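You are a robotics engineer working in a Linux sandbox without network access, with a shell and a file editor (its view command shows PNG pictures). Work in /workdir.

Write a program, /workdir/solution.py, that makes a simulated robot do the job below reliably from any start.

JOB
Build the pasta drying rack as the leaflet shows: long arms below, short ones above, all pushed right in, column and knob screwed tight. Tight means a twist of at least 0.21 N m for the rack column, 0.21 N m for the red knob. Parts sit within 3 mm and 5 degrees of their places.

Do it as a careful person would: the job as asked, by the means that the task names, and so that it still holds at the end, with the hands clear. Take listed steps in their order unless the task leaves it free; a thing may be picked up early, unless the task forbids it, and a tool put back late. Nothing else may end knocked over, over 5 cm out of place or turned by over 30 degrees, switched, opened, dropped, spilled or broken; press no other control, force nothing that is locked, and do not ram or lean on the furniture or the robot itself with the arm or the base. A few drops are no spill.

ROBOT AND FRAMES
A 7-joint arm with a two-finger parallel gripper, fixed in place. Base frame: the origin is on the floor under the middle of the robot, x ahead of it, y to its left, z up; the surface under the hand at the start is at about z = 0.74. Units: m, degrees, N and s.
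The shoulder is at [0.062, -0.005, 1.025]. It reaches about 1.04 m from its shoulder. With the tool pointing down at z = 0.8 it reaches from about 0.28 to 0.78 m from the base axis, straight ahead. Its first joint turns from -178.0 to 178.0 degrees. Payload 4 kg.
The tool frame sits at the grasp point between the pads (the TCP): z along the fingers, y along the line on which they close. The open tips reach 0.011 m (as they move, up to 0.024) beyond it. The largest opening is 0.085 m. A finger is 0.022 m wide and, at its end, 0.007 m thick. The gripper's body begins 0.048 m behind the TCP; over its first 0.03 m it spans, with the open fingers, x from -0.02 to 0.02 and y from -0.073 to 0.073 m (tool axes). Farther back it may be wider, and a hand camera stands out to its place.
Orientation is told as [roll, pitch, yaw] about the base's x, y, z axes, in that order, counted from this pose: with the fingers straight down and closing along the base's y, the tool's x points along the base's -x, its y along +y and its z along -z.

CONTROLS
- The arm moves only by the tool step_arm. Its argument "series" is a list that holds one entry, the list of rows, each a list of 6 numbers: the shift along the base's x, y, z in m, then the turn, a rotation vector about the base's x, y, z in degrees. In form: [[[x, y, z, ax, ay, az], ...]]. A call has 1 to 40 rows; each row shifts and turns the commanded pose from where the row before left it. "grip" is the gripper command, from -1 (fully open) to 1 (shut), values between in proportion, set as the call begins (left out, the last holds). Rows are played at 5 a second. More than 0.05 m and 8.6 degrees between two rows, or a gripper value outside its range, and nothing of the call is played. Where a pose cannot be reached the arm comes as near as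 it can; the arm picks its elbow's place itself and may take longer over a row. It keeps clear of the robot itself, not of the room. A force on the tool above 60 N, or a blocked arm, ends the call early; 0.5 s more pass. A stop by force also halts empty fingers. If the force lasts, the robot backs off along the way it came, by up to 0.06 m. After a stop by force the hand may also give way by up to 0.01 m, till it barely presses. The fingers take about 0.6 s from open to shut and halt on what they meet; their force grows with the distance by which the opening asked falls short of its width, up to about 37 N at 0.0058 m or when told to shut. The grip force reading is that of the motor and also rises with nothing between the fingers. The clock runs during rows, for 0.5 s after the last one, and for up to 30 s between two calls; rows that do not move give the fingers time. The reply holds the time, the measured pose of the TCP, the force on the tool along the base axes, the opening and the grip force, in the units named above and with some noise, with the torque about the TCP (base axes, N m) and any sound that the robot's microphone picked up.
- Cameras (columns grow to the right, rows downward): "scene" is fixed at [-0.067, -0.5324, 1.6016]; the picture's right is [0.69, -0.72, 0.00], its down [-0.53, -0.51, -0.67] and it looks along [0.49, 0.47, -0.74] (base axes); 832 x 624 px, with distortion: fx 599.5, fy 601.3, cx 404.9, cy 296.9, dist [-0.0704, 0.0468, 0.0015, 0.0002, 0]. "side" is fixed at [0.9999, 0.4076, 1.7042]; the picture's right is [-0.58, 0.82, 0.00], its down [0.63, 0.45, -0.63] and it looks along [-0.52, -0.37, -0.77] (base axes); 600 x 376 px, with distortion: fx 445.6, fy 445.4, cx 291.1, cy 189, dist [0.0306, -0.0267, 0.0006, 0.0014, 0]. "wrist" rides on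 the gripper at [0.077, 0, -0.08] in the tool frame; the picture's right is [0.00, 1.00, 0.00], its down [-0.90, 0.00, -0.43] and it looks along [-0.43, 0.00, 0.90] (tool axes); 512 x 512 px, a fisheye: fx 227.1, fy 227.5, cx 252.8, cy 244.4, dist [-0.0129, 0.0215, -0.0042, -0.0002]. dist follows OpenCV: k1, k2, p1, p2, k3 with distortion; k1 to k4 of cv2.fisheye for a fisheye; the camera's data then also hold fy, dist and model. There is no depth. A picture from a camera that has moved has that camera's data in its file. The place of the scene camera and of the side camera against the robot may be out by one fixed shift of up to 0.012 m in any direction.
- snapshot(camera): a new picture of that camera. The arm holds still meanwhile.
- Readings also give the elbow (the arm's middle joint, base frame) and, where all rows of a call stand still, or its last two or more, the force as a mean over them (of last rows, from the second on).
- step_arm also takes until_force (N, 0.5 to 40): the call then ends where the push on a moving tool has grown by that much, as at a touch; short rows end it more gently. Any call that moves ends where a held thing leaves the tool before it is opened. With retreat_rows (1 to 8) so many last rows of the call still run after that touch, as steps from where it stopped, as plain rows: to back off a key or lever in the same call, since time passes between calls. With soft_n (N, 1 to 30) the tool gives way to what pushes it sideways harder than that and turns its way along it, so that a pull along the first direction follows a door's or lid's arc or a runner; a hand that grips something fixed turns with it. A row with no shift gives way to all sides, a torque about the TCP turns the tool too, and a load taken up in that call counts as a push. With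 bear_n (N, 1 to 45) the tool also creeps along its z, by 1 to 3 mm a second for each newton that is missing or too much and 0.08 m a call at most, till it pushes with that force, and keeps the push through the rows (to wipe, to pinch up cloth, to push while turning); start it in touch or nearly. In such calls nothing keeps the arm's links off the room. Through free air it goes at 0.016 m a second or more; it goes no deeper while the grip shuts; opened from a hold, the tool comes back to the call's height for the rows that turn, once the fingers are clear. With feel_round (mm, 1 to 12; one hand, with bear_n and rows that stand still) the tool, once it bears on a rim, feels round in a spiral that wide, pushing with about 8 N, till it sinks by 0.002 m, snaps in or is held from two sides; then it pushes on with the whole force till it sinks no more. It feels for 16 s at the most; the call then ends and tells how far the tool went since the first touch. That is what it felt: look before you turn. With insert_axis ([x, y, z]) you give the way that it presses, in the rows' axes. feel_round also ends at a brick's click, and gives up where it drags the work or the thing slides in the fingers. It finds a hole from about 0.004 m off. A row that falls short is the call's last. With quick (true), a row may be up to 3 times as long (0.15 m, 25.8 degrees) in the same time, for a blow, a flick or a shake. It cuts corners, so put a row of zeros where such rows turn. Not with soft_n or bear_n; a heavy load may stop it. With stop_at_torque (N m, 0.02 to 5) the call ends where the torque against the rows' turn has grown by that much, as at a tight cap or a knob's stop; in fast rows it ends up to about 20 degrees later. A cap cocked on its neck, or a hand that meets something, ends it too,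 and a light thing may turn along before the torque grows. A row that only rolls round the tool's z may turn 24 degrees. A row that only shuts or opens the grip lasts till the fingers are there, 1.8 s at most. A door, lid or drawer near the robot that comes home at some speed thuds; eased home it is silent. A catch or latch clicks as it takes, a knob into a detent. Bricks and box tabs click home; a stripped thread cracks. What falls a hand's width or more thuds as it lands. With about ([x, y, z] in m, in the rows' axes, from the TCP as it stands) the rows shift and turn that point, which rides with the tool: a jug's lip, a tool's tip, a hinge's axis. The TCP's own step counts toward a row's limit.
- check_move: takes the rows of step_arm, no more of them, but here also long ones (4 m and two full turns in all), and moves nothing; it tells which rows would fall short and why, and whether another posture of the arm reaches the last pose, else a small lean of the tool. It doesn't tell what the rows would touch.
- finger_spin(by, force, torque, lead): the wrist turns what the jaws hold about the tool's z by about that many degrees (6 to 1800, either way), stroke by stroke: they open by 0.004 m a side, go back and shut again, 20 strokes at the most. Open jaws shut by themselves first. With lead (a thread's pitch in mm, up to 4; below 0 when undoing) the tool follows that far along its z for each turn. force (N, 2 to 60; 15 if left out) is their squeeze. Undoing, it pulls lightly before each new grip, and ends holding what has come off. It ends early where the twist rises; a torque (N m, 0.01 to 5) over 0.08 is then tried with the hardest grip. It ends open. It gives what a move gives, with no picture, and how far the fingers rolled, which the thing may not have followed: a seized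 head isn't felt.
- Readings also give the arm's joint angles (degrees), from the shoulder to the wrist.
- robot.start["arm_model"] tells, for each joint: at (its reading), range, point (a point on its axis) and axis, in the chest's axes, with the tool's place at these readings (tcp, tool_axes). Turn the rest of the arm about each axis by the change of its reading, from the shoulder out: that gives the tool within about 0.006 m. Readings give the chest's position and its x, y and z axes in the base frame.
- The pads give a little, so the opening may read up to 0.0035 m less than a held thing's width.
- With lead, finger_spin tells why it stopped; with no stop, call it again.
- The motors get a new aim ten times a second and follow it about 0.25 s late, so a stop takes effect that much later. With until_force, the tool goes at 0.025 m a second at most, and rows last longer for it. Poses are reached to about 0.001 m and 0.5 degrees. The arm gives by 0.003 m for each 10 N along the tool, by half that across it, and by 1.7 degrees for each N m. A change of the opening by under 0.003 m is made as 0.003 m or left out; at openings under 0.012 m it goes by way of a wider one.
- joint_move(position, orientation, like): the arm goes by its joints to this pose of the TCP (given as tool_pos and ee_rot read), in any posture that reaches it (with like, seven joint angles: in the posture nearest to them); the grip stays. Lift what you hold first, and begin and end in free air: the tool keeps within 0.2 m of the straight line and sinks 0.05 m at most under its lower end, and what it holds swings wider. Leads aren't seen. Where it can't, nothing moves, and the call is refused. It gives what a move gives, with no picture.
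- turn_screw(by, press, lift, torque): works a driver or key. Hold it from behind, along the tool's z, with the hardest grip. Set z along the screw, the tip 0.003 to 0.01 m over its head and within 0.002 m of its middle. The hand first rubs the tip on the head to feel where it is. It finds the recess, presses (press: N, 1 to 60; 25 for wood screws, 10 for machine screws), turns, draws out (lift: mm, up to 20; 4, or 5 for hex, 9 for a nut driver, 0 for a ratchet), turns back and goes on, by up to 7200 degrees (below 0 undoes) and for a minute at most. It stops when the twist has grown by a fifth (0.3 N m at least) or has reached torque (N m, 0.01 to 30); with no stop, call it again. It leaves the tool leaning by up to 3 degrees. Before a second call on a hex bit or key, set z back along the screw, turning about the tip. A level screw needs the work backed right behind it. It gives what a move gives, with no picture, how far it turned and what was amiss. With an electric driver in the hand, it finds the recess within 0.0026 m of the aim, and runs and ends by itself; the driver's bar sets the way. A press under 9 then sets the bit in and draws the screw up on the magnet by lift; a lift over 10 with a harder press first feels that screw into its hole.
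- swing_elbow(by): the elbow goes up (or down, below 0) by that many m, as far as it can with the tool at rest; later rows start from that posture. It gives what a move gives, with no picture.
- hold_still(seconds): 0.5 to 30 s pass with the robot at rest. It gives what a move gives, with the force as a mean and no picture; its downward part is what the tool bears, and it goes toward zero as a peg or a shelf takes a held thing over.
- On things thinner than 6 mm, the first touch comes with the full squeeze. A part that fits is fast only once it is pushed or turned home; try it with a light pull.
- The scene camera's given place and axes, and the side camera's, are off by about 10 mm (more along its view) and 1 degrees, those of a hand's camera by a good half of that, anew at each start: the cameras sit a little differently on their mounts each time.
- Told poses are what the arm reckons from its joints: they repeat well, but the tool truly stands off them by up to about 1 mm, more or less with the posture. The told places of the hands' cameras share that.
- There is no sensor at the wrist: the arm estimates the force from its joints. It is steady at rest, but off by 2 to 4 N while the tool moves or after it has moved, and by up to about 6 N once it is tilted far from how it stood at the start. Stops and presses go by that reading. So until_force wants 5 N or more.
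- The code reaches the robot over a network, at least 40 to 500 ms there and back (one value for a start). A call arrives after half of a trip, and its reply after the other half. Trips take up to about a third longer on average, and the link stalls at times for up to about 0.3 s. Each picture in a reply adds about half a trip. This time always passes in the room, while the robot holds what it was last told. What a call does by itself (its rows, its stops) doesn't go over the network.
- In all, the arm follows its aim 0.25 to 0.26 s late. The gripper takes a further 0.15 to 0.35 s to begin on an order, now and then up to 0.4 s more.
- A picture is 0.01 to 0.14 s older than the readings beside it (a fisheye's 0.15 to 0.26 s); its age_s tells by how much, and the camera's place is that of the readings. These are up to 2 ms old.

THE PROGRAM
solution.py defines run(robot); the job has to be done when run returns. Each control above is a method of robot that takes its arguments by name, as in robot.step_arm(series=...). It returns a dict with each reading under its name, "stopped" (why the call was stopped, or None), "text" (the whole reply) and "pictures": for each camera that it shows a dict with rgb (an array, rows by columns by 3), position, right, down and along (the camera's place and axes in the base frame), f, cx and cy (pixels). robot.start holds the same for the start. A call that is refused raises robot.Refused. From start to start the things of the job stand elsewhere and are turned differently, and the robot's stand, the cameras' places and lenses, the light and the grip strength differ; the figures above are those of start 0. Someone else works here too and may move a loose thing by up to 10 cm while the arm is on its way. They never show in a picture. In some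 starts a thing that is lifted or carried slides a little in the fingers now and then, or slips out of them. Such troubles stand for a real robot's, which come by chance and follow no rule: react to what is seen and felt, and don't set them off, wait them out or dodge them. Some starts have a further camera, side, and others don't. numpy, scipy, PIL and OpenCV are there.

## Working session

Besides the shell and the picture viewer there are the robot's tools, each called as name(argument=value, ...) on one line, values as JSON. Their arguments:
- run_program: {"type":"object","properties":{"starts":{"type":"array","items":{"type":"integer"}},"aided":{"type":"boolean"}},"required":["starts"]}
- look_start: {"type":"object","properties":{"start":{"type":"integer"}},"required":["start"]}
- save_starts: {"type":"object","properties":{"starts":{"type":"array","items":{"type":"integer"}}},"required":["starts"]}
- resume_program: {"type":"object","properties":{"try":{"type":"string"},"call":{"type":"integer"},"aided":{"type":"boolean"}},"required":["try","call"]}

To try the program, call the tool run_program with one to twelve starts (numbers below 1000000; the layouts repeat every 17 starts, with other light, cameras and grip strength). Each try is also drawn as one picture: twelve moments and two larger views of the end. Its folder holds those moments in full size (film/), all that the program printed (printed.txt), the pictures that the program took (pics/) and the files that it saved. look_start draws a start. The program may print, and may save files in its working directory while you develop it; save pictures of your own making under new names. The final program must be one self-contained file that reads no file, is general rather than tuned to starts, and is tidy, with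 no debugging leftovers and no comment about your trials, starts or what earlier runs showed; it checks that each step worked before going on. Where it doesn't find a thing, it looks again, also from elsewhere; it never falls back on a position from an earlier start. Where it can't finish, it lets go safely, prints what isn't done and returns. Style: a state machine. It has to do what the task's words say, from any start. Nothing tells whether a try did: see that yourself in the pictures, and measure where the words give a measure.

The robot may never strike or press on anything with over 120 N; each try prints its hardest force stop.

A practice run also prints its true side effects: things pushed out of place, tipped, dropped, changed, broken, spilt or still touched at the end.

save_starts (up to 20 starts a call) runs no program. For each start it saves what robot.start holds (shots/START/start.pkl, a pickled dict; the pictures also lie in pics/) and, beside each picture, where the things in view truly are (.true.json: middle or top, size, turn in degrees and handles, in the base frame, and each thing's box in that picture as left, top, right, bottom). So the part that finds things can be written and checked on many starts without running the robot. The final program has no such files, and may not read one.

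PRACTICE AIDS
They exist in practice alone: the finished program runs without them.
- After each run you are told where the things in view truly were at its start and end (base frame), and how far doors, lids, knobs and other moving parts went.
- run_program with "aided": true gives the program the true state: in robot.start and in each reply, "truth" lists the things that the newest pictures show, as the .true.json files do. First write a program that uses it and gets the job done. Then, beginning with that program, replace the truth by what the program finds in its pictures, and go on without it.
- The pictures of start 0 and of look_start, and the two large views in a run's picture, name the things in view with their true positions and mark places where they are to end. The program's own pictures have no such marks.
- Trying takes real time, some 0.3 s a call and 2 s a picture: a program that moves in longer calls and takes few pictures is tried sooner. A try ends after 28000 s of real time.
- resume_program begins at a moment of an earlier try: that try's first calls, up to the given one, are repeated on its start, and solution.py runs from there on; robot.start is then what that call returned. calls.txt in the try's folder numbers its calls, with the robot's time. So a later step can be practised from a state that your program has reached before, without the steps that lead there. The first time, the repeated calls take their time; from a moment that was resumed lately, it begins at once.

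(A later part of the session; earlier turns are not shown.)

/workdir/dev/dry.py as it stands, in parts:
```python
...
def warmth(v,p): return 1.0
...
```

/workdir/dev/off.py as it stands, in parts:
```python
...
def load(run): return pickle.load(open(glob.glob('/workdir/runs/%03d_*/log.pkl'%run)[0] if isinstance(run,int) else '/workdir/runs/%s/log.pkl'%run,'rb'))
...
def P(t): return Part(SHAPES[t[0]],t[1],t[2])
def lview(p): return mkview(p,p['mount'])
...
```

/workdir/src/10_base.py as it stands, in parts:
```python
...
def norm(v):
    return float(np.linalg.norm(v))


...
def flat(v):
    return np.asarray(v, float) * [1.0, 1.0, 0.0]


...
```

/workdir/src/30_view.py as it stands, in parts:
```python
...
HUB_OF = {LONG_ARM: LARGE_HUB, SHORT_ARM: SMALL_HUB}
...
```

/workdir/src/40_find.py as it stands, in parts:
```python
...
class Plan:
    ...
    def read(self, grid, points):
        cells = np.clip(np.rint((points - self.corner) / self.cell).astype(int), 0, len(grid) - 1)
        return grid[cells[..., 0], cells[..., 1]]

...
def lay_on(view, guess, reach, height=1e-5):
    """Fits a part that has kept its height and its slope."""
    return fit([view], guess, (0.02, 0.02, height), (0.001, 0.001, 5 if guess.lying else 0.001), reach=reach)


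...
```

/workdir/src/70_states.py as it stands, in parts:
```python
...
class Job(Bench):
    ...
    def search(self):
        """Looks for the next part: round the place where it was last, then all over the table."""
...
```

```bash
cd /workdir; cat src/60_job.py
```

```text
# ---------------------------------------------------------------- handling

SEAT = {COLLAR: 0.027, COLUMN: 0.045, LARGE_HUB: 0.150, SLEEVE: 0.174, SMALL_HUB: 0.210, KNOB: 0.234}
REST = {**SEAT, COLUMN: 0.050, KNOB: 0.241}
STUD_TOP, ROD_TOP = 0.057, 0.245
SOCKET_DEPTH, SOCKET_PLAY = {LARGE_HUB: 0.017, SMALL_HUB: 0.0155}, 2.0
THREAD_PITCH, TIGHT = 1.25, 0.21
STEEP = 33


def swing_round(pose, angle, middle):
    """Poses that carry a pose round an upright axis by that angle."""
    p, rot = pose
    steps = np.linspace(0, angle, 2 + int(abs(angle) / 5.1))[1:]
    return [(middle + turn(UP * step) @ (p - middle), turn(UP * step) @ rot) for step in steps]


class Bench:
    """Looking, taking and leaving: what the states of the job have in common."""

    def __init__(self, robot):
        self.hand = Hand(robot)
        self.room = self.hand.room
        self.rounds = 0
        self.wood = 0.0
        self.origin = None
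        self.last_place = {}
        self.failed_grips = []

    @property
    def foot(self):
        return self.room.rack[0]

    def on_rack(self, shape):
        return [part for part in self.room.rack if part.shape is shape]

    def missing(self):
        """The shapes of the parts that are not yet on the rack, in the leaflet's order."""
        left = Counter({shape: shape.count for shape in SHAPES})
        return list((left - Counter(part.shape for part in self.room.rack)).elements())

    def seated(self, shape, heights=SEAT):
        return Part(shape, self.foot.base + UP * heights[shape])

    def strike_off(self, part):
        """Notes that it is no longer known where a part is; the search for it will begin at its last place."""
        self.room.remove(part)
        self.last_place[part.shape] = part.centre

    def look_over_table(self):
        """Pictures from above the whole table, from other places each time."""
        hand, room = self.hand, self.room
        radius, lean, offset = ((0.46, 25, 0), (0.6, 25, 13), (0.36, 15, -13))[self.rounds % 3]
        self.rounds += 1
        bearings = np.array([70, 43, 16, -11, -38]) + offset
        hand.open_to(FULL_OPENING)
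        views = []
        for bearing in bearings if hand.arm.bearing(hand.p) > 16 else bearings[::-1]:
            hand.travel(room.base + toward(bearing) * radius + UP * (room.table + 0.34), tool_frame(bearing, lean))
            views.append(hand.look())
        return views

    def look_at(self, place, distance, wish=UP):
        """A picture of a place, from as near to the wished direction as the arm and the rack allow."""
        def pose(rot):
            return place - rot[:, 2] * distance - rot @ CAMERA_AT, rot

        def worth(rot):
            hidden = any(part.hides(place - rot[:, 2] * distance, place[None])[0]
                         for part in self.room.rack if part.gap(place) > 0.005)
            return self.hand.ease([pose(rot)]) - 0.7 * angle_between(-rot[:, 2], wish) - 25 * hidden
        ways = [turn_onto(UP, wish) @ tool_frame(heading, lean)
                for lean in (0, 18, -18, 36, 54) for heading in range(0, 360, 20)]
        self.hand.travel(*pose(max(ways, key=worth)))
        return self.hand.look()

    def is_there(self, part, view, support):
        """Whether a fitted part is truly what the picture shows; an empty cradle has edges like an arm's."""
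        return part.support >= support and (part.shape not in HUB_OF or warmth(view, part) > 0.7 * self.wood)

    def study(self, guesses):
        """Looks at a place from two sides; gives the part as it lies there, if one of the guesses leads to it."""
        first = guesses[0]
        side = np.cross(UP, first.axis if first.lying else flat(first.centre - self.room.base))
        views = [self.look_at(first.centre, 0.2, unit(UP + 0.4 * sign * unit(side))) for sign in (1, -1)]
        if first.shape.lies:
            leaning = [Part(end.shape, end.base, end.axis + UP * 0.3) for end in (first, first.reversed())]
            guesses = guesses[:5] + leaning
        elif not first.shape.reversible:
            guesses = guesses[:5] + [guess.reversed() for guess in guesses[:5]]
        part = max((fit(views, guess, (0.02, 0.02, 0.015), (10, 10, 10), reach=16, before=self.room.rack[1:])
                    for guess in guesses), key=lambda part: part.support)
        say(" study", part.shape.name, mm(part.centre), part.axis, round(part.support, 2), round(warmth(views[0], part) / self.wood, 2), "err", err(part))  # DEV
        if not self.is_there(part, views[0], 0.55) or any(part.overlaps(other) for other in self.room.loose):
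            return None
        self.room.renew(views)
        if part.shape is COLUMN:
            return rod_first(views[0], part)
        return part.reversed() if part.shape.reversible and part.axis[2] < -0.7 else part

    def centre_rack(self, place):
        shift = flat(place - self.foot.base)
        self.room.rack = [part.moved(shift) for part in self.room.rack]

    def sight_foot(self, view, within, support):
        """Checks that the foot stands where it stood; if not, the known rack is shifted with it."""
        before = self.room.rack[1:] + ([self.hand.held] if self.hand.load else [])
        seen = fit([view], self.foot, reach=10, before=before)
        say(" foot", mm(seen.base - self.foot.base), round(seen.support, 2))  # DEV
        if seen.support >= support and norm(np.cross(seen.base - self.foot.base, unit(view.p - seen.base))) < within:
            if len(self.room.rack) == 1 and view.slant(seen.base) < STEEP:
                self.centre_rack(seen.base)
            return True
        if seen.support < support or view.slant(seen.base) > STEEP:
            view = self.look_at(self.foot.base, 0.5)
            guesses = [self.foot] + find_parts([view], self.room, [FOOT])
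            seen = max((fit([view], guess, before=before) for guess in guesses), key=lambda foot: foot.support)
            if seen.support < 0.3:
                raise Trouble("the foot is not in sight")
        self.centre_rack(seen.base)
        return False

    def view_of_rack(self, pose):
        """A picture from a pose that depends on where the rack stands."""
        for within, support in ((0.0035, 0.4), (0.006, 0.25), (0.006, 0.25)):
            self.hand.travel(*pose())
            view = self.hand.look()
            if self.sight_foot(view, within, support):
                return view
        raise Trouble("the foot's place is unclear")

    def rate(self, part, grip, space):
        """How good a grip is: the arm's ease, less what the fingers lack of free space and of depth."""
        room, (p, rot), fingers = self.room, grip.pose(part, self.room), grip.fingers(part, self.room)
        rating = self.hand.ease([(p, rot), grip.pose(part, room, 0.04)])
        if not room.cradled(part):
            free = np.min(np.maximum(room.plan.read(space, fingers), fingers[:, 2] - room.table - LOW))
            rating -= 1500 * max(0.012 - free, 0.0)
        if grip.length is not None:
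            rating -= 4000 * max(0.004 - grip.depth(part, room), 0.0)
        return rating - 30 * sum(norm(p - place) < 0.015 and norm(turn_of(rot @ axes.T)) < 35
                                 for place, axes in self.failed_grips)

    def ranked_grips(self, part, grips, goal=None):
        """The grips with their ratings, the best first; the first in the list shows the usual way to lean.

        With a goal, the pose that the part is carried to, those come first that need little turning on the way.
        """
        space, posture = self.room.space_round(part), self.hand.arm.posture

        def rating(grip):
            turning = posture(*grip.pose(part, self.room))[6] - posture(*goal)[6] if goal else 0.0
            return (self.rate(part, grip, space) - 0.4 * abs(grip.lean - grips[0].lean) - 0.4 * abs(grip.roll)
                    - 0.05 * abs(turning))
        return sorted(((grip, rating(grip)) for grip in grips), key=lambda entry: -entry[1])

    def take(self, part, grip):
        """Looks at a loose part from close by, grips it and lifts it."""
        hand, room = self.hand, self.room
        say("take", part.shape.name, mm(part.centre), vars(grip))  # DEV
        self.failed_grips.append(grip.pose(part, room))
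        hand.open_to(grip.opening(part))
        hand.travel(*grip.pose(part, room, 0.04))
        view = hand.look()
        seen = lay_on(view, part, 16)
        say(" seen", mm(seen.centre - part.centre), round(seen.support, 2), round(warmth(view, seen) / self.wood, 2))  # DEV
        if not self.is_there(seen, view, 0.45):
            self.strike_off(part)
            self.failed_grips.pop()
            raise Trouble("the %s is not where it was seen" % part.shape.name)
        p, rot = grip.pose(seen, room)
        hand.go(*grip.pose(seen, room, 0.03), within=0.001)
        hand.shift(p - hand.p, step=0.01, until_force=12)
        if norm(hand.p - p) < 0.004:
            hand.open_to(0.0)
        say(" gripped", hand.opening, mm(hand.p - p), hand.force)  # DEV
        if abs(hand.opening - grip.span(part)) > 0.004:
            self.strike_off(part)
            hand.open_to(grip.opening(part))
            hand.go(*grip.pose(seen, room, 0.05))
            raise Trouble("the fingers did not close on the %s" % part.shape.name)
        self.failed_grips.pop()
        room.remove(part)
        hand.hold(seen)
        self.origin = hand.held, hand.rot
        hand.go(hand.aim_p + UP * 0.04, rot)

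    def put_down(self, goal, seed):
        """Sets the held part down on the table or its cradle, with the tool's axes near seed."""
        hand = self.hand
        p, rot = hand.placing(hand.load.centre, goal.centre, goal.axis, seed)
        hand.travel(p + UP * 0.05, rot)
        hand.shift(p - hand.p - UP * 0.001, step=0.01, until_force=7)
        hand.release(0.01)
        self.room.loose.append(goal)
        hand.go(hand.aim_p + unit(UP - rot[:, 1] * rot[2, 1]) * 0.05, rot)

    def measure_load(self, view):
        """The held part as the picture shows it: it may have slid or tilted between the pads."""
        hand, was = self.hand, self.hand.held
        kept = fit([view], was, (0.001, 0.0007, 0.001), (0.3, 1.5, 0.3), hand.rot, reach=4)
        slid = fit([view], was, (0.004, 0.0007, 0.004), (0.3, 6.0, 0.3), hand.rot, reach=24)
        seen = slid if slid.support > kept.support + 0.03 and slid.accord > kept.accord else kept
        say(" in hand", mm((seen.base - was.base) @ hand.rot), mm((seen.top - was.top) @ hand.rot), round(angle_between(seen.axis, was.axis), 1), round(kept.support, 2), round(slid.support, 2), "err", err(was), err(seen))  # DEV
        if seen.support < (0.55 if was.shape is LONG_ARM else 0.35):
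            raise Slid("the %s does not lie in the fingers as it should" % was.shape.name)
        return seen
```

```bash
cd /workdir; sed -n 1,270p src/70_states.py
```

```text
# ---------------------------------------------------------------- the job

class Job(Bench):
    """The state machine: each state does one step, checks it and gives the next state."""

    def __init__(self, robot):
        super().__init__(robot)
        self.station = self.pitch = None

    # ------------------------------------------------------------ finding and fetching

    def survey(self):
        """Maps the table, finds the parts and learns how the camera sits on the hand."""
        hand, room = self.hand, self.room
        room.rack = []
        views = self.look_over_table()
        room.chart(views)
        standing = [part for part in find_parts(views, room, SHAPES) if not part.lying]
        if len(standing) < 4:
            raise Trouble("too few of the parts are in sight")
        hand.mount, standing = fit_mount(views, standing, hand.mount, 6)
        room.table = standing[0].base[2]
        room.rack = [part for part in standing if part.shape is FOOT]
        mark = max((part for part in standing if part.shape in (COLLAR, LARGE_HUB, SMALL_HUB)),
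                   key=lambda part: min(hand.ease([pose]) for pose in self.poses_round(part)))
        near = []
        for pose in self.poses_round(mark):
            hand.travel(*pose)
            near.append(hand.look())
        mount, fitted = fit_mount(views + near, standing, hand.mount, 16)
        mark = fitted[standing.index(mark)]
        say("mount", mm(mount[:3]), np.degrees(mount[3:]).round(2), "table", mm(mark.base), [round(lay_on(view, mark, 2).support, 2) for view in near])  # DEV
        if min(lay_on(view, mark, 2).support for view in near) < 0.45:
            raise Trouble("the %s did not stay in its place" % mark.shape.name)
        hand.mount, room.table, room.rack = mount, mark.base[2], []
        room.chart(views)
        parts = find_parts(views, room, self.missing())
        arms = [part for part in parts if part.shape in HUB_OF]
        if not arms or parts[0].shape is not FOOT:
            raise Trouble("the foot or the arms are not in sight")
        room.rack, room.loose = parts[:1], parts[1:]
        self.wood = np.median([warmth(min(views, key=lambda view: norm(view.p - arm.centre)), arm) for arm in arms])
        say("found", len(parts), "wood", self.wood)  # DEV
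        return self.fetch

    def poses_round(self, part):
        """Poses from which the camera sees a part near by, from several sides and in several corners of its picture."""
        bearing, poses = self.hand.arm.bearing(part.base), []
        for heading, lean, distance, ray in ((100, 0, 0.25, (0, -10)), (100, 0, 0.14, (0, -25)),
                                             (30, 10, 0.14, (30, -20)), (-50, 40, 0.15, (0, -40)),
                                             (-100, 15, 0.16, (-30, -20))):
            rot = tool_frame(bearing + heading, lean)
            p = part.top - rot @ turn([*ray, 0]) @ UP * distance - rot @ CAMERA_AT
            poses.append((at_height(p, max(p[2], self.room.table + 0.075)), rot))
        return poses

    def search(self):
        """Looks for the next part: round the place where it was last, then all over the table."""
        hand, room, shape = self.hand, self.room, self.missing()[0]
        place = at_height(self.last_place.get(shape, self.foot.base), room.table)
        hand.open_to(FULL_OPENING)
        studied = []
        for attempt in range(4):
            views = self.look_over_table() if attempt else [self.look_at(place, 0.36)]
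            room.chart(views, anew=False)
            self.forget_moved(views)
            fresh = [guesses for guesses in find_strays(views, room, shape, self.wood)
                     if sum(norm(flat(guesses[0].centre - seen)) < 0.015 for seen in studied) <= attempt // 3]
            for guesses in fresh[:3]:
                part = self.study(guesses)
                if part:
                    room.loose.append(part)
                    return self.fetch
                studied.append(guesses[0].centre)
            if attempt and self.next_part():
                return self.fetch
        raise Hopeless("the %s is nowhere to be seen" % shape.name)

    def forget_moved(self, views):
        """Strikes off the loose parts that the pictures no longer show at their places."""
        for part in self.room.loose:
            clear = [view for view in views if view.slant(part.centre) < 42
                     and view.sees(np.array([part.base, part.top])).all()
                     and not any(other.hides(view.p, part.centre[None])[0] for other in self.room.rack)]
            seen = [lay_on(view, part, 4) for view in clear]
            if seen and not any(each.support > 0.4 and norm(each.centre - part.centre) < 0.005 for each in seen):
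                say(" gone", part.shape.name, mm(part.centre), [round(each.support, 2) for each in seen])  # DEV
                self.strike_off(part)

    def next_part(self):
        """Of the loose parts that the leaflet wants next, the nearest to the rack; stray arms go first."""
        known = [part for part in self.room.loose if part.shape is self.missing()[0]]
        return min(known, key=lambda part: (self.room.cradled(part), norm(part.centre - self.foot.base)), default=None)

    def fetch(self):
        """Takes the next part."""
        part, goal = self.next_part(), None
        if not part:
            return self.search
        if part.shape in HUB_OF:
            if not self.on_rack(part.shape):
                self.station, self.pitch = self.choose_station(part)
            grips = arm_grips(part.shape, self.room.cradled(part))
            goal = self.sighting(self.seated(HUB_OF[part.shape]), self.station)
        elif part.lying:
            grips = erecting_grips(part.shape)
        elif part.axis[2] > 0:
            grips = standing_grips(part.shape)
        else:
            return self.relay
        grip, rating = self.ranked_grips(part, grips, goal)[0]
        say("rating", round(rating, 1))  # DEV
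        if part.lying and part.shape not in HUB_OF and rating < 3:
            return self.relay
        if rating < -500:
            raise Hopeless("the %s is out of reach" % part.shape.name)
        self.take(part, grip)
        return self.plug if part.shape in HUB_OF else self.stack

    def relay(self):
        """Lays a part that is upside down, or lies awkwardly, where the hand can take it so as to stand it up."""
        hand, room, part = self.hand, self.room, self.next_part()
        shape, space = part.shape, room.space_round(part)
        ranked = self.ranked_grips(part, carrying_grips(shape) if part.lying else tipping_grips())
        grips = [grip for grip, rating in ranked[:6] if rating > max(ranked[0][1] - 12, -500)]
        places = room.plan.points[::4, ::4].reshape(-1, 3) * [1, 1, 0] + UP * (room.table + shape.radius)
        options = []
        for heading in range(0, 360, 15):
            spine = places[:, None] + np.outer(np.linspace(0, shape.extent, 7), toward(heading))
            free = np.min([room.plan.read(grid, spine) for grid in (space, room.to_edge - 0.03, room.to_tall)], (0, 2))
            options += [Part(shape, place, toward(heading)) for place in places[free > 0.03 + shape.radius]]
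        options.sort(key=lambda laid: norm(laid.at(shape.extent / 2) - part.at(shape.extent / 2))
                     + 0.001 * angle_between(laid.axis, part.axis))
        for laid in options[::3] if grips else []:
            if self.rate(laid, erecting_grips(shape)[0], space) < 13:
                continue
            for grip in grips:
                level = (Grip(grip.heading, grip.lean, 0.0, grip.length, grip.width) if part.lying
                         else Grip(180, grip.lean - 90, 0.0, shape.length / 2))
                if self.rate(laid, level, space) > 10:
                    self.take(part, grip)
                    self.put_down(laid if hand.held.axis @ part.axis > 0 else laid.reversed(), level.axes(laid))
                    return self.fetch
        raise Hopeless("the %s cannot be brought to a place where it can be stood up" % shape.name)

    def put_back(self):
        """Returns the held part to where it was taken."""
        self.put_down(*self.origin)
        return self.fetch

    # ------------------------------------------------------------ the parts on the stud and the rod

    def stack(self):
        """Slides the held part over the stud or the rod, down to where it rests."""
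        hand, shape = self.hand, self.hand.load.shape
        tip, aside = STUD_TOP if shape in (COLLAR, COLUMN) else ROD_TOP, 0.0 if shape is COLUMN else 0.1

        def over(heading, height, back=0.0):
            p, rot = hand.placing(hand.load.base, self.foot.base + UP * height, UP, tool_frame(heading))
            return p - unit(flat(rot[:, 2])) * back, rot
        heading = max(range(0, 360, 15), key=lambda heading: hand.ease(
            [over(heading, tip + 0.04, aside), over(heading, tip + 0.02), over(heading, REST[shape])]))
        hand.hold(self.measure_load(self.view_of_rack(lambda: over(heading, tip + 0.04, aside))))
        hand.go(*over(heading, tip + 0.025))
        hand.go(*over(heading, tip + 0.004), within=0.0005, point=hand.load.base)
        ckpt(self, shape.name + " over")  # DEV
        with suppress(Dropped):
            self.lower(REST[shape], tip)
        hand.release(0.016)
        self.room.rack.append(self.seated(shape))
        return self.check_stacked

    def lower(self, rest, tip):
        """Lowers the held part until its base is at that height, feeling for the way where it catches."""
        hand, play = self.hand, min(0.006, (tip - rest) / 4)

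        def left():
            return hand.held.base[2] - self.room.table - rest
        for _ in range(4):
            hand.shift(-UP * (left() + 0.002), step=0.005, until_force=9)
            say(" lowered", mm(hand.held.base - self.foot.base), hand.force)  # DEV
            if left() > play:
                hand.play(hand.STILL * 2, bear_n=12, feel_round=3, insert_axis=[0, 0, -1])
                say(" felt", mm(hand.held.base - self.foot.base), hand.force)  # DEV
            if left() <= max(play, 0.002):
                return
        hand.shift(UP * (tip + 0.02 - rest - left()), step=0.01)
        raise Trouble("the %s does not go down" % hand.load.shape.name)

    def height_seen(self, part, view):
        """By how much a part on the rack sits higher than it is held to; None if it is not seen there."""
        others = [other for other in self.room.rack if other.shape in HUB_OF]
        seen = fit([view], part, (0.0015, 0.0015, 0.01), (1, 1, 0.001), reach=10, before=others)
        say(" seated", mm(seen.base - part.base), seen.axis, round(seen.support, 2), "err", err(seen))  # DEV
        if seen.support < 0.35:
            return None
        if seen.support > 0.5 and view.slant(seen.base) < STEEP:
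            self.centre_rack(seen.base)
        return seen.base[2] - part.base[2]

    def rise_of(self, part):
        """The same, from up to three sides."""
        bearing = self.hand.arm.bearing(part.base)
        for side in (180, 90, 270):
            rise = self.height_seen(part, self.look_at(part.centre, 0.19, unit(UP + toward(bearing + side))))
            if rise is not None:
                return rise
        return None

    def check_stacked(self):
        """Draws the fingers off the part just stacked and looks whether it rests where it should."""
        hand, shape = self.hand, self.room.rack[-1].shape
        hand.shift(UP * 0.02 - unit(flat(hand.rot[:, 2])) * 0.07)
        rise = self.height_seen(self.seated(shape, REST), hand.look())
        if rise is None or abs(rise) > 0.0025:
            rise = self.rise_of(self.seated(shape, REST))
        if rise is None:
            self.room.rack.pop()
            self.last_place[shape] = self.foot.base
            return self.search
        if rise > 0.003:
            raise Hopeless("the %s is stuck above its seat" % shape.name)
        return {COLUMN: self.screw_column, KNOB: self.screw_knob}.get(shape, self.fetch)

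    def spin(self, height, opening, turns, **turning):
        """Grips the rack from above at that height and screws what is there down; gives the twist that stopped it."""
        hand, p = self.hand, self.foot.base + UP * height
        rot = max((tool_frame(heading) for heading in range(0, 360, 15)),
                  key=lambda rot: hand.ease([(p, rot), (p + UP * 0.07, rot)]) - 0.1 * abs(hand.arm.posture(p, rot)[6]))
        hand.open_to(opening)
        hand.travel(p + UP * 0.07, rot)
        hand.go(p, rot, within=0.0007)
        left = 360 * turns
        for _ in range(8):
            reply = hand.robot.finger_spin(by=min(left, 1800), lead=THREAD_PITCH, **turning)
            hand.note(reply)
            say(" spin", {k: v for k, v in reply.items() if k not in hand.robot.start}, reply["stopped"], repr(reply["text"].split("chest axes")[1][60:]))  # DEV
            left -= abs(reply["fingers rolled"])
            if reply["stopped"] or left < 60:
                break
        hand.open_to(opening)
        hand.go(hand.aim_p + UP * 0.07, hand.aim_rot)
        stop = reply["stopped"] or ""
        slip = re.search(r"([\d.]+) N m", stop)
        return turning["torque"] if "torque asked" in stop else float(slip.group(1)) if slip else 0.0

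    def screw_column(self):
        """Runs the column down the stud by its rod."""
        self.spin(0.225, 0.03, 5.2, force=40)
        return self.tighten_column

    def tighten_column(self):
        """Twists the column by its wood until the pads slip; the knob's harder twist passes through it later."""
        hand = self.hand

        def pose(heading, back=0.0):
            rot = tool_frame(heading, -45)
            return self.foot.base + UP * 0.115 - rot[:, 2] * 0.003 + toward(heading) * back, rot
        heading = max(range(0, 360, 15), key=lambda heading: hand.ease(
            [pose(heading, 0.07), pose(heading), pose(heading - 40)]))
        hand.open_to(0.05)
        rise = self.height_seen(self.seated(COLUMN), self.view_of_rack(lambda: pose(heading, 0.07)))
        if rise is not None and rise > 0.002:
            return self.screw_column
        ckpt(self, "before tightening")  # DEV
        strokes = []
        while len(strokes) < 2 or len(strokes) < 5 and np.mean(strokes) < TIGHT:
            hand.go(*pose(heading + 8), within=0.001)
```

```bash
cd /workdir; sed -n 270,530p src/70_states.py; ls dev; cat dev/mk.sh
```

```text
            hand.go(*pose(heading + 8), within=0.001)
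            hand.follow([pose(heading)])
            hand.open_to(0.0)
            twists = []
            for step in swing_round(pose(heading), -40, self.foot.base):
                hand.follow([step])
                twists.append(hand.reply["torque"][2])
            hand.open_to(0.05)
            say(" twist", twists, hand.reply["torque"][2], round(np.mean(twists[2:]) - hand.reply["torque"][2], 2))  # DEV
            strokes.append(np.mean(twists[2:]) - hand.reply["torque"][2])
        hand.go(*pose(heading - 40, 0.07))
        return self.fetch if np.mean(strokes) > TIGHT / 2 else self.screw_column

    def screw_knob(self):
        """Runs the knob down the rod until it is tight."""
        tight = self.spin(0.2695, 0.05, 8, force=30, torque=0.35) > 1.2 * TIGHT
        rise = self.rise_of(self.seated(KNOB))
        if rise is None:
            raise Trouble("the red knob is not in sight on the rod")
        return self.finish if tight and rise < 0.002 else self.screw_knob

    # ------------------------------------------------------------ the arms

    def facing(self, hub, azimuth, radius, aside=0.0):
        """The pose of the tool that points the held arm at a socket, with its tip that far from the hub's middle."""
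        outward = unit(np.cross(toward(azimuth + 90), hub.axis))
        place = hub.centre + outward * radius + toward(azimuth + 90) * aside
        return self.hand.placing(self.hand.load.top, place, -outward, tool_frame(azimuth + 180, 20))

    def sighting(self, hub, azimuth):
        """The pose from which the camera looks at the hub's side, over the held arm."""
        rot = tool_frame(azimuth + 180, 42)
        return hub.centre + toward(azimuth) * 0.2 + UP * 0.07 - rot @ CAMERA_AT, rot

    def choose_station(self, arm):
        """The side of the rack at which the hand plugs arms in, and the angle by which it turns the hub on.

        That side is easy to reach, near the arms and well over the table; for short arms it lies between two long ones.
        """
        room, hub, below = self.room, self.seated(HUB_OF[arm.shape]), self.on_rack(LONG_ARM)

        def worth(choice):
            azimuth, pitch = choice
            poses = [self.sighting(hub, azimuth)] + [
                (hub.centre + toward(side) * (radius + GRIP_FROM_TIP[arm.shape]), tool_frame(side + 180, 20))
                for radius in (0.01, 0.05) for side in azimuth + pitch * np.array([-0.5, 0.0, 0.5, 1.0])]
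            place = hub.centre + toward(azimuth) * 0.2
            return (self.hand.ease(poses) - 30 * norm(flat(place - arm.centre))
                    + 40 * min(room.plan.read(room.to_edge, place), 0.2))
        sides = heading_of(below[0].axis) + np.arange(30, 360, 60) if below else range(0, 360, 10)
        return max(product(sides, (360 / arm.shape.count, -360 / arm.shape.count)), key=worth)

    def aim_at_socket(self):
        """Measures the hub, the azimuth of its open socket nearest to the station, and the held arm."""
        hand, shape = self.hand, self.hand.load.shape
        far = self.view_of_rack(lambda: self.sighting(self.seated(HUB_OF[shape]), self.station))
        before = self.on_rack(shape) + [hand.held]
        hub = fit([far], self.seated(HUB_OF[shape]), (0.001, 0.001, 0.0005), (2, 2, 0.001), reach=6, before=before)
        azimuths = self.station + np.arange(-1, 1, 0.01) * (180 / shape.count + 8)
        match = socket_match(far, hub, azimuths)
        azimuth = azimuths[np.argmax(match - 0.005 * np.abs(azimuths - self.station))]
        say(" far", round(azimuth - self.station, 1), round(match.max(), 2), round(wrap(azimuth - true_yaw(hub.shape), 360 / shape.count), 1))  # DEV
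        if match.max() < 0.3:
            self.station -= self.pitch / 3
            raise Trouble("no open socket is in sight")
        hand.go(*self.facing(hub, azimuth, hub.shape.radius + 0.028, aside=-0.024))
        near, was = hand.look(), hand.held
        seen = self.measure_load(near)
        if angle_between(seen.axis, was.axis) > 4 or norm(seen.top - was.top) > 0.005:
            raise Slid("the %s has slid in the fingers" % shape.name)
        axes = np.column_stack([was.axis, hand.rot[:, 1], np.cross(was.axis, hand.rot[:, 1])])
        hand.hold(fit([near], was, (0.004, 0.0007, 1e-5), (0.001, 0.001, 0.3), axes, reach=6))
        hub = fit([far, near], self.seated(hub.shape), (0.003, 0.003, 0.0003), (2, 2, 0.001), reach=6,
                  before=self.on_rack(shape) + [hand.held])
        azimuths = azimuth + np.arange(-8, 8, 0.5)
        azimuth = azimuths[np.argmax(socket_match(far, hub, azimuths) + socket_match(near, hub, azimuths))]
        say(" hub", mm(hub.centre - self.seated(hub.shape).centre), np.degrees(hub.axis[:2]).round(1), round(hub.support, 2), "az err", round(wrap(azimuth - true_yaw(hub.shape), 360 / shape.count), 1), "err", err(hub))  # DEV
        if hub.support < 0.35:
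            raise Trouble("the %s is not clearly seen" % hub.shape.name)
        return hub, azimuth

    def push_in(self, hub):
        """Pushes the held arm toward the bottom of its socket; gives how deep it is in."""
        hand = self.hand

        def depth():
            return hub.shape.radius - norm(hand.held.top - hub.centre)
        inward = hand.held.axis
        hand.shift(inward * (SOCKET_DEPTH[hub.shape] + 0.005 - depth()), step=0.003, until_force=6)
        say(" in", mm(depth()), round(hand.force @ inward, 1), bool(hand.reply["stopped"]))  # DEV
        if (hand.aim_p - hand.p) @ inward > 0.001:
            hand.shift(inward * ((hand.p - hand.aim_p) @ inward))
        return depth()

    def plug(self):
        """Pushes the held arm into an open socket, trying higher and lower after a miss, and turns the hub on."""
        hand, shape = self.hand, self.hand.load.shape
        for rise in (0.0, 0.0025, -0.0025):
            hub, azimuth = self.aim_at_socket()
            hand.go(*self.facing(hub.moved(UP * rise), azimuth, hub.shape.radius + 0.014))
            hand.go(*self.facing(hub.moved(UP * rise), azimuth, hub.shape.radius + 0.006), 0.0006, hand.load.top)
            ckpt(self, "before socket")  # DEV
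            with suppress(Dropped):
                if not 0.007 < self.push_in(hub) < SOCKET_DEPTH[hub.shape] + 0.0045:
                    hand.shift(-hand.held.axis * 0.025)
                    continue
                self.turn_hub(hub, self.next_azimuth(shape))
            return self.leave_arm(hub, len(self.on_rack(shape)) + 1)
        raise Slid("the %s misses its socket" % shape.name)

    def next_azimuth(self, shape):
        """Where the held arm is left: one socket on, or in the end square with the long arms, or clear of the parts."""
        rack = self.room.rack
        if len(self.on_rack(shape)) < shape.count - 1:
            return self.station + self.pitch
        if shape is SHORT_ARM:
            return self.station + wrap(heading_of(self.on_rack(LONG_ARM)[0].axis) - self.station, 30)
        near = [part for part in self.room.loose if not part.lying and norm(part.centre - self.foot.base) < 0.3]

        def access(azimuth):
            self.room.rack = self.with_arms(shape, azimuth, shape.count)
            ratings = [self.ranked_grips(part, standing_grips(part.shape)[::2])[0][1] for part in near]
            self.room.rack = rack
            return min(ratings, default=0.0)
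        return max(self.station + self.pitch * np.arange(6) / 6, key=access)

    def with_arms(self, shape, azimuth, count):
        """The rack with that many arms of this shape, the newest at the azimuth."""
        hub = self.seated(HUB_OF[shape])
        spokes = [toward(azimuth + k * self.pitch) for k in range(count)[::-1]]
        return [part for part in self.room.rack if part.shape is not shape] + [
            Part(shape, hub.centre + spoke * (hub.shape.radius - SOCKET_DEPTH[hub.shape]), spoke) for spoke in spokes]

    def turn_hub(self, hub, azimuth):
        """Leads the held arm round to an azimuth, with the hub after it, and pushes it home once more."""
        hand = self.hand
        angle = wrap(azimuth - heading_of(-hand.held.axis))
        poses = swing_round((hand.aim_p, hand.aim_rot), angle + SOCKET_PLAY * np.sign(angle), hub.centre)
        hand.follow(poses + swing_round(poses[-1], -SOCKET_PLAY * np.sign(angle), hub.centre), until_force=14)
        say(" swung", round(angle, 1), hand.reply["stopped"])  # DEV
        self.push_in(hub)

    def leave_arm(self, hub, count):
        """Lets go of the arm in the hub and notes where the hub's arms now stand."""
        arm = self.hand.release(0.012)
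        self.centre_rack(hub.centre)
        self.room.rack = self.with_arms(arm.shape, heading_of(-arm.axis), count)
        self.hand.shift(UP * 0.035)
        return self.check_arm

    def check_arm(self):
        """Looks square on at the outer end of the arm just left, to see whether it is right in."""
        home = self.room.rack[-1]
        side = np.cross(UP, home.axis)
        for sign in (1, -1):
            view = self.look_at(home.top, 0.15, unit(UP + 0.35 * sign * side))
            seen = fit([view], home, (0.01, 0.004, 0.004), (0.001, 3, 3), np.column_stack([home.axis, side, UP]),
                       reach=24, before=self.room.rack[:-1])
            out = (seen.top - home.top) @ home.axis
            say(" arm out by", mm(out), "droop", mm(seen.top[2] - home.top[2]), "turn", round(wrap(heading_of(seen.axis) - heading_of(home.axis)), 1), round(seen.support, 2), "err", err(home))  # DEV
            if seen.support > 0.35:
                if out > 0.002:
                    return self.press_arm
                return self.align if self.missing()[0] is KNOB else self.fetch
        self.room.rack.pop()
        self.last_place[home.shape] = home.centre
        return self.search

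    def press_arm(self):
        """Takes the last arm again, sets it level, turns its hub to the right place and pushes it home."""
        hand, arm = self.hand, self.room.rack[-1]
        hub, azimuth = self.seated(HUB_OF[arm.shape]), heading_of(arm.axis)
        grip = Grip(180, 20, 0, GRIP_FROM_TIP[arm.shape])
        hand.open_to(grip.opening(arm))
        hand.travel(*grip.pose(arm, self.room, 0.04))
        axes = np.column_stack([arm.axis, np.cross(UP, arm.axis), UP])
        arm = fit([hand.look()], Part(arm.shape, arm.base, arm.axis - UP * 0.045), (0.01, 0.004, 1e-5),
                  (0.001, 0.001, 3), axes, reach=16, before=[hub])
        say(" regrip", round(arm.support, 2), "err", err(arm))  # DEV
        if arm.support < 0.35:
            return self.check_arm
        hand.go(*grip.pose(arm, self.room, 0.02), within=0.001)
        hand.shift(grip.pose(arm, self.room)[0] - hand.p, step=0.01, until_force=8)
        hand.open_to(0.0)
        hand.hold(arm)
        count = len(self.on_rack(arm.shape))
        if self.missing()[0] is KNOB:
            azimuth += wrap(heading_of(self.on_rack(LONG_ARM)[0].axis) - azimuth, 30)
        with suppress(Dropped):
            hand.follow([self.facing(hub, heading_of(arm.axis), norm(arm.base - hub.centre))])
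            self.push_in(hub)
            self.turn_hub(hub, azimuth)
        return self.leave_arm(hub, count)

    def misalignment(self):
        """Looks down on the rack; gives by how much the short arms stand off their places against the long ones."""
        middle = self.foot.base
        view = self.look_at(middle + UP * ROD_TOP, 0.2)
        for shape in HUB_OF:
            rot = turn(UP * turn_of_arms(view, self.on_rack(shape), middle))
            say(" arms turned", turn_of(rot)[2].round(1), "true", round(wrap(heading_of(rot @ self.on_rack(shape)[0].axis) - true_yaw(HUB_OF[shape]), 30), 1))  # DEV
            self.room.rack = [part.moved(middle - rot @ middle, rot) if part.shape is shape else part
                              for part in self.room.rack]
        return wrap(heading_of(self.on_rack(SHORT_ARM)[0].axis) - heading_of(self.on_rack(LONG_ARM)[0].axis), 30)

    def align(self):
        """Checks, before the knob clamps them, that the two hubs stand as the leaflet shows."""
        return self.press_arm if abs(self.misalignment()) > 2.5 else self.fetch

    # ------------------------------------------------------------ the end

    def finish(self):
        off = self.misalignment()
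        print("The rack is built." if abs(off) < 5 else "Not done: the short arms stand %.0f degrees off." % off)

    def give_up(self):
        """Lets go safely and tells what is not done."""
        hand, room = self.hand, self.room
        with suppress(Trouble, hand.robot.Refused):
            if hand.load:
                self.put_back()
        with suppress(Trouble, hand.robot.Refused):
            if hand.load:
                hand.shift(UP * (room.table - hand.p[2]), step=0.01, until_force=7)
                hand.release(0.012)
            hand.open_to(hand.opening + 0.012)
            bearing = hand.arm.bearing(hand.p)
            hand.travel(room.base + toward(bearing) * 0.46 + UP * (room.table + 0.4), tool_frame(bearing, 25))
        left = ["%d x %s" % (count, shape.name) for shape, count in Counter(self.missing()).items()]
        print("Not done: %s." % "; ".join(["fitting " + ", ".join(left)] * bool(left) + ["tightening the red knob"]))

    def recovery(self, state, trouble, visits):
        """The state that follows when one has failed."""
        if isinstance(trouble, Hopeless):
            return self.give_up
        if isinstance(trouble, Dropped):
            self.last_place[self.hand.lost.shape] = self.hand.lost.centre
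            return self.search
        if self.hand.load and (isinstance(trouble, Slid) or state in (self.fetch, self.relay) or visits % 3 == 0):
            return self.put_back
        return state

    def run(self, state):
        visits = Counter()
        while state:
            ckpt(self, "STATE " + state.__name__)  # DEV
            step = state.__name__, len(self.room.rack)
            visits[step] += 1
            try:
                state = state() if visits[step] <= 8 else self.give_up
            except (Trouble, self.hand.robot.Refused, ValueError, IndexError) as trouble:
                print("Trouble: %s." % trouble)
                say("TROUBLE", trouble if isinstance(trouble, Trouble) else _tb.format_exc())  # DEV
                state = self.recovery(state, trouble, visits[step])
b_flip.py
ba0.py
ba1.py
ba2.py
body_arm.py
body_push.py
body_tw.py
body_tw2.py
body_tw3.py
dry.py
dryall.sh
ed.py
exp1.py
geo.py
lib0.py
lib1.py
lib_exp.py
marg.py
mk.sh
mont.py
n.sh
off.py
t.sh
tools.py
tools2.py
vis0.py
cd /workdir; cat src/[1-7]*.py dev/tools2.py > solution.py; echo "$1" >> solution.py; [ -n "$2" ] && cat $2 >> solution.py; python3 -m py_compile solution.py; date
```

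```bash
cd /workdir; cat dev/ed.py dev/n.sh dev/t.sh dev/marg.py; cat dev/tools2.py; cat dev/off.py; ls runs
```

```text
def sub(f,a,b,n=1):
    s=open(f).read(); assert s.count(a)>=1,(f,a); assert n==0 or s.count(a)==n,(f,a,s.count(a)); open(f,'w').write(s.replace(a,b))
B,H,V,F,G,J,S=['/workdir/src/'+x+'.py' for x in ('10_base','20_hand','30_view','40_find','50_grip','60_job','70_states')]
#!/bin/sh
# notes of a run: n.sh RUN from to
grep -v "CKPT\|rating" /workdir/runs/$1/notes.txt | awk -v a=$2 -v b=$3 '/^\[/{n=substr($1,2)+0} n>=a && n<=b' | sed "s/np.float64//g; s/'heading': //; s/'lean': //; s/'roll': //; s/, 'length'.*//; s/, /,/g" | cut -c1-${4:-200}
#!/bin/sh
# trace of a run: t.sh RUN from to
awk -v a=$2 -v b=$3 '/^[0-9]/{n=$1+0} n>=a && n<=b' /workdir/runs/$1/trace.txt | grep -v CKPT | sed "s/step_arm //; s/'series': //; s/, /,/g; s/ T \[[^]]*\]//; s/; the commanded pose is now the measured one//; s/out of reach,approached as far as the arm can/OOR/; s/snapshot {'camera': 'wrist'}//; s/\.0,/,/g" | cut -c1-${4:-260}
"""lowest supports and other margins in the notes of runs"""
import sys,re,glob,numpy as np
for pat in sys.argv[1:]:
  for d in sorted(glob.glob('/workdir/runs/'+pat+'*')):
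    t=open(d+'/notes.txt').read()
    def lo(rx,f=min):
        x=[float(v) for v in re.findall(rx,t) if re.fullmatch(r'-?[\d.]+',v)]; return f(x) if x else None
    tw=[float(v) for v in re.findall(r' twist \[.*?\] \S+ (\S+)',t)]
    print(d.split('/')[-1],'seen',lo(r' seen \[.*?\] (\S+)'),'warm',lo(r'arm .*\n.* seen \[.*?\] \S+ (\S+)'),'foot',lo(r' foot \[.*?\] (\S+)'),'hand',lo(r'in hand \[.*?\] \[.*?\] \S+ \S+ (\S+)'),'hub',lo(r' hub \[.*?\] \[.*?\] (\S+) az'),'far',lo(r' far \S+ (\S+)'),'seat',lo(r'seated \[.*?\] \[.*?\] (\S+)'),'out',lo(r'arm out by (\S+)',max),lo(r'arm out by .*? turn \S+ (\S+)'),'miss',len(re.findall(r' in -',t)),'felt',t.count('felt'),'short',t.count('fell short'),'route',t.count('  route'),'tw',tw,'mount',lo(r'mount.*\[(?:.*, )?(\S+)\]\n'))


# ---- development only
import pickle as _pk, os as _os, json as _js, traceback as _tb
np.set_printoptions(precision=3, suppress=True, linewidth=160)
class Logged:
    def __init__(s, robot):
        s._r = robot; s.start = robot.start; s.Refused = robot.Refused; s.log = []; s.n = 0; s.last = robot.start; s.truth = robot.start.get('truth'); s.f = open('trace.txt', 'w'); s.notes = open('notes.txt', 'w'); s.job = None
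    def __getattr__(s, name):
        f = getattr(s._r, name)
        def call(**kw):
            h = s.job and s.job.hand
            if name == 'step_arm' and DROPS and h and h.load and h.load.shape.name == DROPS[0][0] and len(kw['series'][0]) > 8 and 'until_force' not in kw:
                frac = DROPS.pop(0)[1]; rows = kw['series'][0]; still = [[0.0] * 6]
                call(series=[rows[:int(len(rows) * frac)]]); say('INJECT drop at', s.last['tool_pos'], s.last['ee_rot'])
                call(series=[still], grip=max(-1, 1 - 2 * (h.opening + 0.01) / 0.085)); r = dict(call(series=[still * 3], grip=1.0)); r['stopped'] = 'left the tool'
                return r
            s.n += 1
            try: r = f(**kw)
            except s.Refused as e:
                print(s.n, name, 'REFUSED', e, file=s.f, flush=True); raise
            if r.get('truth'): s.truth = r['truth']
            if 'tool_pos' in r: s.last = r
            a = {k: (v if k != 'series' else (len(v[0]), np.round(np.sum(v[0], 0) * [1e3, 1e3, 1e3, 1, 1, 1], 1).tolist())) for k, v in kw.items() if k not in ('like', 'position', 'orientation')}
            skip = ('t:', 'tool_pos', 'ee_rot', 'wrist_force', 'torque:', 'opening', 'finger_force', 'joint angles', 'elbow', 'chest', 'joints allow', 'taken', 'mean force')
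            extra = ' | '.join(l for l in r['text'].split('\n') if not l.startswith(skip))
            if 'tool_pos' in r: print(s.n, name, a, '-> t', r['t'], r['tool_pos'], r['ee_rot'], 'F', r['wrist_force'], 'T', r['torque'], 'op', r['opening'], r['finger_force'], 'q', [round(x) for x in r['joint angles']], extra, file=s.f, flush=True)
            else: print(s.n, name, a, extra, ('pic %d' % len(s.log)) if name == 'snapshot' else '', file=s.f, flush=True)
            if name == 'snapshot':
                pic = dict(r['pictures'][kw['camera']]); pic.update(call=s.n, cam=kw['camera'], truth=r.get('truth'), **{k: s.last[k] for k in ('tool_pos', 'ee_rot', 'opening')})
                if s.job:
                    h = s.job.hand; tup = lambda p: (SHAPES.index(p.shape), p.base.copy(), p.axis.copy())
                    pic.update(mount=h.mount.copy(), table=h.room.table, rack=[tup(p) for p in h.room.rack], loose=[tup(p) for p in h.room.loose], load=h.load and tup(h.held), where=[f.name for f in _tb.extract_stack()[-7:-2]])
                s.log.append(pic)
            return r
        return call
    def save(s): _pk.dump(s.log, open('log.pkl', 'wb'))
    def true(s, name): return [t for t in s.truth if name in t['name']]
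L = None
def say(*a):
    print('#', *a, file=L.f, flush=True); print('[%d]' % L.n, *a, file=L.notes, flush=True)
def mm(v): return (np.array(v) * 1000).round(1).tolist()
TRUE_NAMES = {'collar': 'dark foot collar', 'column': 'rack column', 'long arm': 'long rack arm', 'short arm': 'short rack arm'}
def err(part):
    ts = [t for t in (L.truth or []) if t['name'] == TRUE_NAMES.get(part.shape.name, part.shape.name)]
    if not ts: return None
    c = part.at(part.shape.extent / 2); t = min(ts, key=lambda t: norm(t['centre'] - c)); d = np.array(t['centre']) - c
    if part.shape.count > 1:
        A = np.column_stack([part.axis, unit(np.cross(UP, part.axis)), UP])
        return mm(d @ A), round(min(t['tilt'], 180 - t['tilt']) - 90), mm(t['foot_top_z'][0] + 0.006 - part.top[2])
    return mm(d), t['tilt']
def true_yaw(shape):
    if not L.truth: return float('nan')
    t = L.true(shape.name)
    if not t: t = [x for p in L.log if p['truth'] for x in p['truth'] if x['name'] == shape.name][-1:]
    return t[0]['yaw']
class _P(_pk.Pickler):
    def persistent_id(s, o):
        if isinstance(o, type) and globals().get(o.__name__) is o: return 'c' + o.__name__
        if isinstance(o, Shape): return 'c' + [k for k, v in globals().items() if v is o and k.isupper()][0]
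        if isinstance(o, Logged): return 'r'
        if isinstance(o, View): return 'n'
        if isinstance(o, Plan): return 'p'
def ckpt(job, label=''):
    if label.startswith('STATE') or ALL_CKPT:
        with open('ckpt_%d.pkl' % L.n, 'wb') as f: _P(f).dump((label, job))
    say('CKPT', label, 't', L.last['t'])
    if UNTIL and label == 'STATE fetch' and len(job.room.rack) >= UNTIL: raise SystemError('until')
def restore(name, call):
    class U(_pk.Unpickler):
        def persistent_load(s, k): return L if k == 'r' else None if k in 'np' else globals()[k[1:]]
    import glob
    L.n = call
    label, job = U(open(glob.glob('/workdir/runs/%s*/ckpt_%d.pkl' % (name, call))[0], 'rb')).load()
    job.room.plan = Room(job.room.base).plan
    return label, job
DROPS = []; UNTIL = 0; RESUME = None; ALL_CKPT = False; BODY = None
def run(robot):
    global L
    L = Logged(robot)
    try:
        if RESUME: label, job = restore(*RESUME)
        else: label, job = 'STATE survey', Job(L)
        L.job = job
        if BODY: BODY(job)
        else: job.run(getattr(job, label.split()[1]))
    except SystemError: pass
    except Exception: 
        say(_tb.format_exc()); print(_tb.format_exc()[-400:])
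    finally: L.save(); print('t', L.last['t'], 'calls', L.n)
import sys,pickle,glob,types
sys.path.insert(0,'/workdir/dev')
for f in sorted(glob.glob('/workdir/src/[0-8]*.py')): exec(compile(open(f).read(),f,'exec'))
np.set_printoptions(precision=3,suppress=True,linewidth=160)
def mm(v): return (np.array(v)*1000).round(1).tolist()
def load(run): return pickle.load(open(glob.glob('/workdir/runs/%03d_*/log.pkl'%run)[0] if isinstance(run,int) else '/workdir/runs/%s/log.pkl'%run,'rb'))
def fake(pic,mount=np.zeros(6)):
    h=types.SimpleNamespace(p=np.array(pic['tool_pos']),rot=Rotation.from_euler('xyz',pic['ee_rot'],degrees=True).as_matrix()@TOOL_DOWN,opening=pic['opening'],mount=mount)
    h.eye_p=np.array([0.0775,0,-0.0799]); h.eye_rot=np.array([[0,1,0],[-0.9026,0,-0.4305],[-0.4305,0,0.9026]]).T
    return h
def mkview(pic,mount=np.zeros(6)): return View(pic,fake(pic,mount))
def draw(v,parts,size=512,box=None,gain=1.0):
    if box is None: box=(0,0,512)
    x,y,n=box
    im=cv2.resize(np.clip(v.rgb[y:y+n,x:x+n]*gain,0,255).astype('uint8'),(size,size),interpolation=cv2.INTER_CUBIC)
    for part in parts:
        A=frame_about(part.axis); P=part.shape.outline((v.p-part.base)@A)[0]@A.T+part.base; ok=v.sees(P)
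        for u,k in zip((v.project(P)-[x,y]+.5)*size/n,ok): cv2.circle(im,tuple(u.astype(int)),1,(0,255,0) if k else (255,0,255),-1)
    return im
def sheet(ims,cols,out='/tmp/a.png'):
    ims=list(ims)+[ims[0]*0]*(-len(ims)%cols)
    cv2.imwrite(out,np.vstack([np.hstack(ims[i:i+cols]) for i in range(0,len(ims),cols)])[...,::-1])
def survey_log(s): return [p for p in load(('018' if s<26 else '019')+'_start%d'%s) if p['cam']=='wrist']
TN={'marble foot':FOOT,'dark foot collar':COLLAR,'large hub':LARGE_HUB,'long rack arm':LONG_ARM,'spacer sleeve':SLEEVE,'small hub':SMALL_HUB,'short rack arm':SHORT_ARM,'rack column':COLUMN}
def tparts(truth):
    out=[]
    for t in truth:
        sh=TN.get(t['name'])
        if sh is None: continue
        c=np.array(t['centre'])
        if sh is COLUMN: a=toward(t['yaw']); out.append(Part(sh,c-a*0.1,a))
        elif sh.lies: a=toward(t['yaw']+90); out.append(Part(sh,c-a*sh.length/2,a))
        else: out.append(Part(sh,at_height(c,t['foot_top_z'][0])))
    return out
def P(t): return Part(SHAPES[t[0]],t[1],t[2])
def lview(p): return mkview(p,p['mount'])
def bycall(log,c): return [p for p in log if p['call']==c][0]
def crop(v,point,n,parts=(),size=400,gain=1.0):
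    u=v.project(point); x,y=np.clip((u-n/2).astype(int),0,512-n); return draw(v,parts,size,(x,y,n),gain)
def job_at(run,call):
    class U(pickle.Unpickler):
        def persistent_load(s,k): return None if k in 'npr' else globals()[k[1:]]
    label,job=U(open('/workdir/runs/%s/ckpt_%d.pkl'%(run,call),'rb')).load(); job.room.plan=Room(job.room.base).plan
    return job
def say(*a): print(*a)
def err(p): return ''
002_start7
003_start7
004_start5
005_start5
006_start5
007_start7
008_start7
009_start7
010_start7
011_start7
012_start7
013_start7
014_start7
015_start7
016_start7
017_start7
018_start17
018_start18
018_start19
018_start20
018_start21
018_start22
018_start23
018_start24
018_start25
019_start26
019_start27
019_start28
019_start29
019_start30
019_start31
019_start32
019_start33
020_start1
020_start7
021_start1
021_start7
022_start1
022_start2
022_start3
022_start4
023_start2
024_start2
025_start2
026_start1
026_start3
026_start6
027_start1
028_start1
029_start1
030_start1
031_start8
032_start8
033_start34
034_start35
034_start36
034_start38
034_start39
034_start43
034_start46
```

```bash
cd /workdir; cat > /tmp/x16.py <<'EOF'
exec(open('/workdir/dev/off.py').read())
import re
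for run in ['033_start34','034_start35','034_start36','034_start38','034_start39','034_start43','034_start46']:
    log=load(run); wood=float(re.search(r'wood (\S+)',open('/workdir/runs/%s/notes.txt'%run).read()).group(1))
    orig=None; full=[]; empty=[]
    for p in log:
        if 'take' not in p.get('where',[]) : continue
        loose=[P(t) for t in p['loose']]
        if orig is None: orig=[x for x in loose if x.shape in HUB_OF]
        v=lview(p)
        tr=[t for t in (p['truth'] or []) if 'rack arm' in t['name']]
        for a in orig:
            if norm(flat(a.centre-v.tool_p))>0.06 or v.tool_p[2]>0.85 or abs(a.axis@v.tool_rot[:,1])>0.3: continue
            there=any(norm(np.array(t['centre'])-a.centre)<0.008 for t in tr)
            s=lay_on(v,a,16)
            (full if there else empty).append((round(s.support,2),round(warmth(v,s)/wood,2),round(norm(s.centre-a.centre)*1000)))
    print(run,round(wood,2),'FULL',sorted(full,key=lambda x:x[1])[:6],'\n   EMPTY',sorted(empty,key=lambda x:-x[1])[:10])
EOF
python3 /tmp/x16.py
```

```text
033_start34 1.62 FULL [(0.77, 0.91, 1), (0.89, 0.93, 0), (0.76, 1.04, 1), (0.76, 1.05, 0), (0.79, 1.06, 0), (0.9, 1.11, 0)] 
   EMPTY [(0.34, 0.08, 7), (0.0, 0.05, 6), (0.09, 0.03, 7), (0.07, 0.02, 6), (0.35, 0.01, 4), (0.07, 0.01, 6), (0.06, 0.01, 5), (0.0, 0.01, 6)]
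034_start35 1.23 FULL [(0.9, 0.79, 1), (0.92, 0.95, 1), (0.92, 1.05, 2), (0.9, 1.08, 1), (0.87, 1.1, 2), (0.83, 1.11, 1)] 
   EMPTY [(0.38, 0.09, 5), (0.0, 0.06, 0), (0.0, 0.05, 5), (0.0, 0.05, 5), (0.29, 0.02, 6), (0.0, 0.01, 0), (0.0, 0.0, 5), (0.0, -0.0, 5)]
034_start36 1.89 FULL [(0.86, 0.82, 1), (0.93, 0.85, 1), (0.96, 0.89, 1), (0.82, 0.9, 1), (0.95, 0.93, 2), (0.84, 0.93, 2)] 
   EMPTY [(0.0, 0.05, 1), (0.29, 0.04, 7), (0.0, 0.04, 7), (0.27, 0.03, 6), (0.0, 0.02, 2), (0.0, 0.01, 4), (0.0, 0.01, 4), (0.0, 0.0, 2)]
034_start38 1.67 FULL [(0.6, 0.87, 2), (0.72, 0.88, 1), (0.87, 0.88, 1), (0.81, 0.89, 2), (0.75, 0.91, 2), (0.83, 0.92, 1)] 
   EMPTY [(0.34, 0.19, 6), (0.31, 0.02, 3), (0.11, 0.02, 5), (0.06, 0.02, 7), (0.06, 0.02, 7), (0.07, 0.0, 6), (0.14, 0.0, 7), (0.18, -0.01, 7)]
034_start39 2.03 FULL [(0.78, 0.71, 3), (0.95, 0.72, 3), (0.87, 0.79, 3), (0.9, 0.79, 2), (0.9, 0.79, 3), (0.87, 0.88, 0)] 
   EMPTY [(0.32, 0.1, 6), (0.28, 0.07, 8), (0.0, 0.02, 4), (0.0, 0.01, 4), (0.07, 0.01, 2), (0.09, 0.01, 5), (0.0, -0.0, 0), (0.0, 0.0, 7), (0.0, 0.0, 3), (0.08, -0.01, 3)]
034_start43 1.65 FULL [(0.86, 0.96, 0), (0.78, 1.03, 1), (0.87, 1.06, 0), (0.86, 1.09, 0), (0.84, 1.12, 1), (0.8, 1.12, 1)] 
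   EMPTY [(0.34, 0.06, 6), (0.0, -0.01, 6), (0.0, -0.02, 0), (0.0, -0.02, 6), (0.0, -0.03, 6)]
034_start46 0.94 FULL [(0.58, 0.81, 3), (0.91, 0.85, 1), (0.97, 0.9, 1), (0.94, 0.91, 1), (0.96, 0.93, 1), (0.83, 1.03, 1)] 
   EMPTY [(0.0, 0.05, 5), (0.31, 0.05, 6), (0.09, 0.03, 5), (0.1, 0.03, 5), (0.0, 0.02, 4), (0.05, 0.01, 4), (0.36, -0.0, 3), (0.0, -0.04, 0), (0.0, -0.05, 0)]
```

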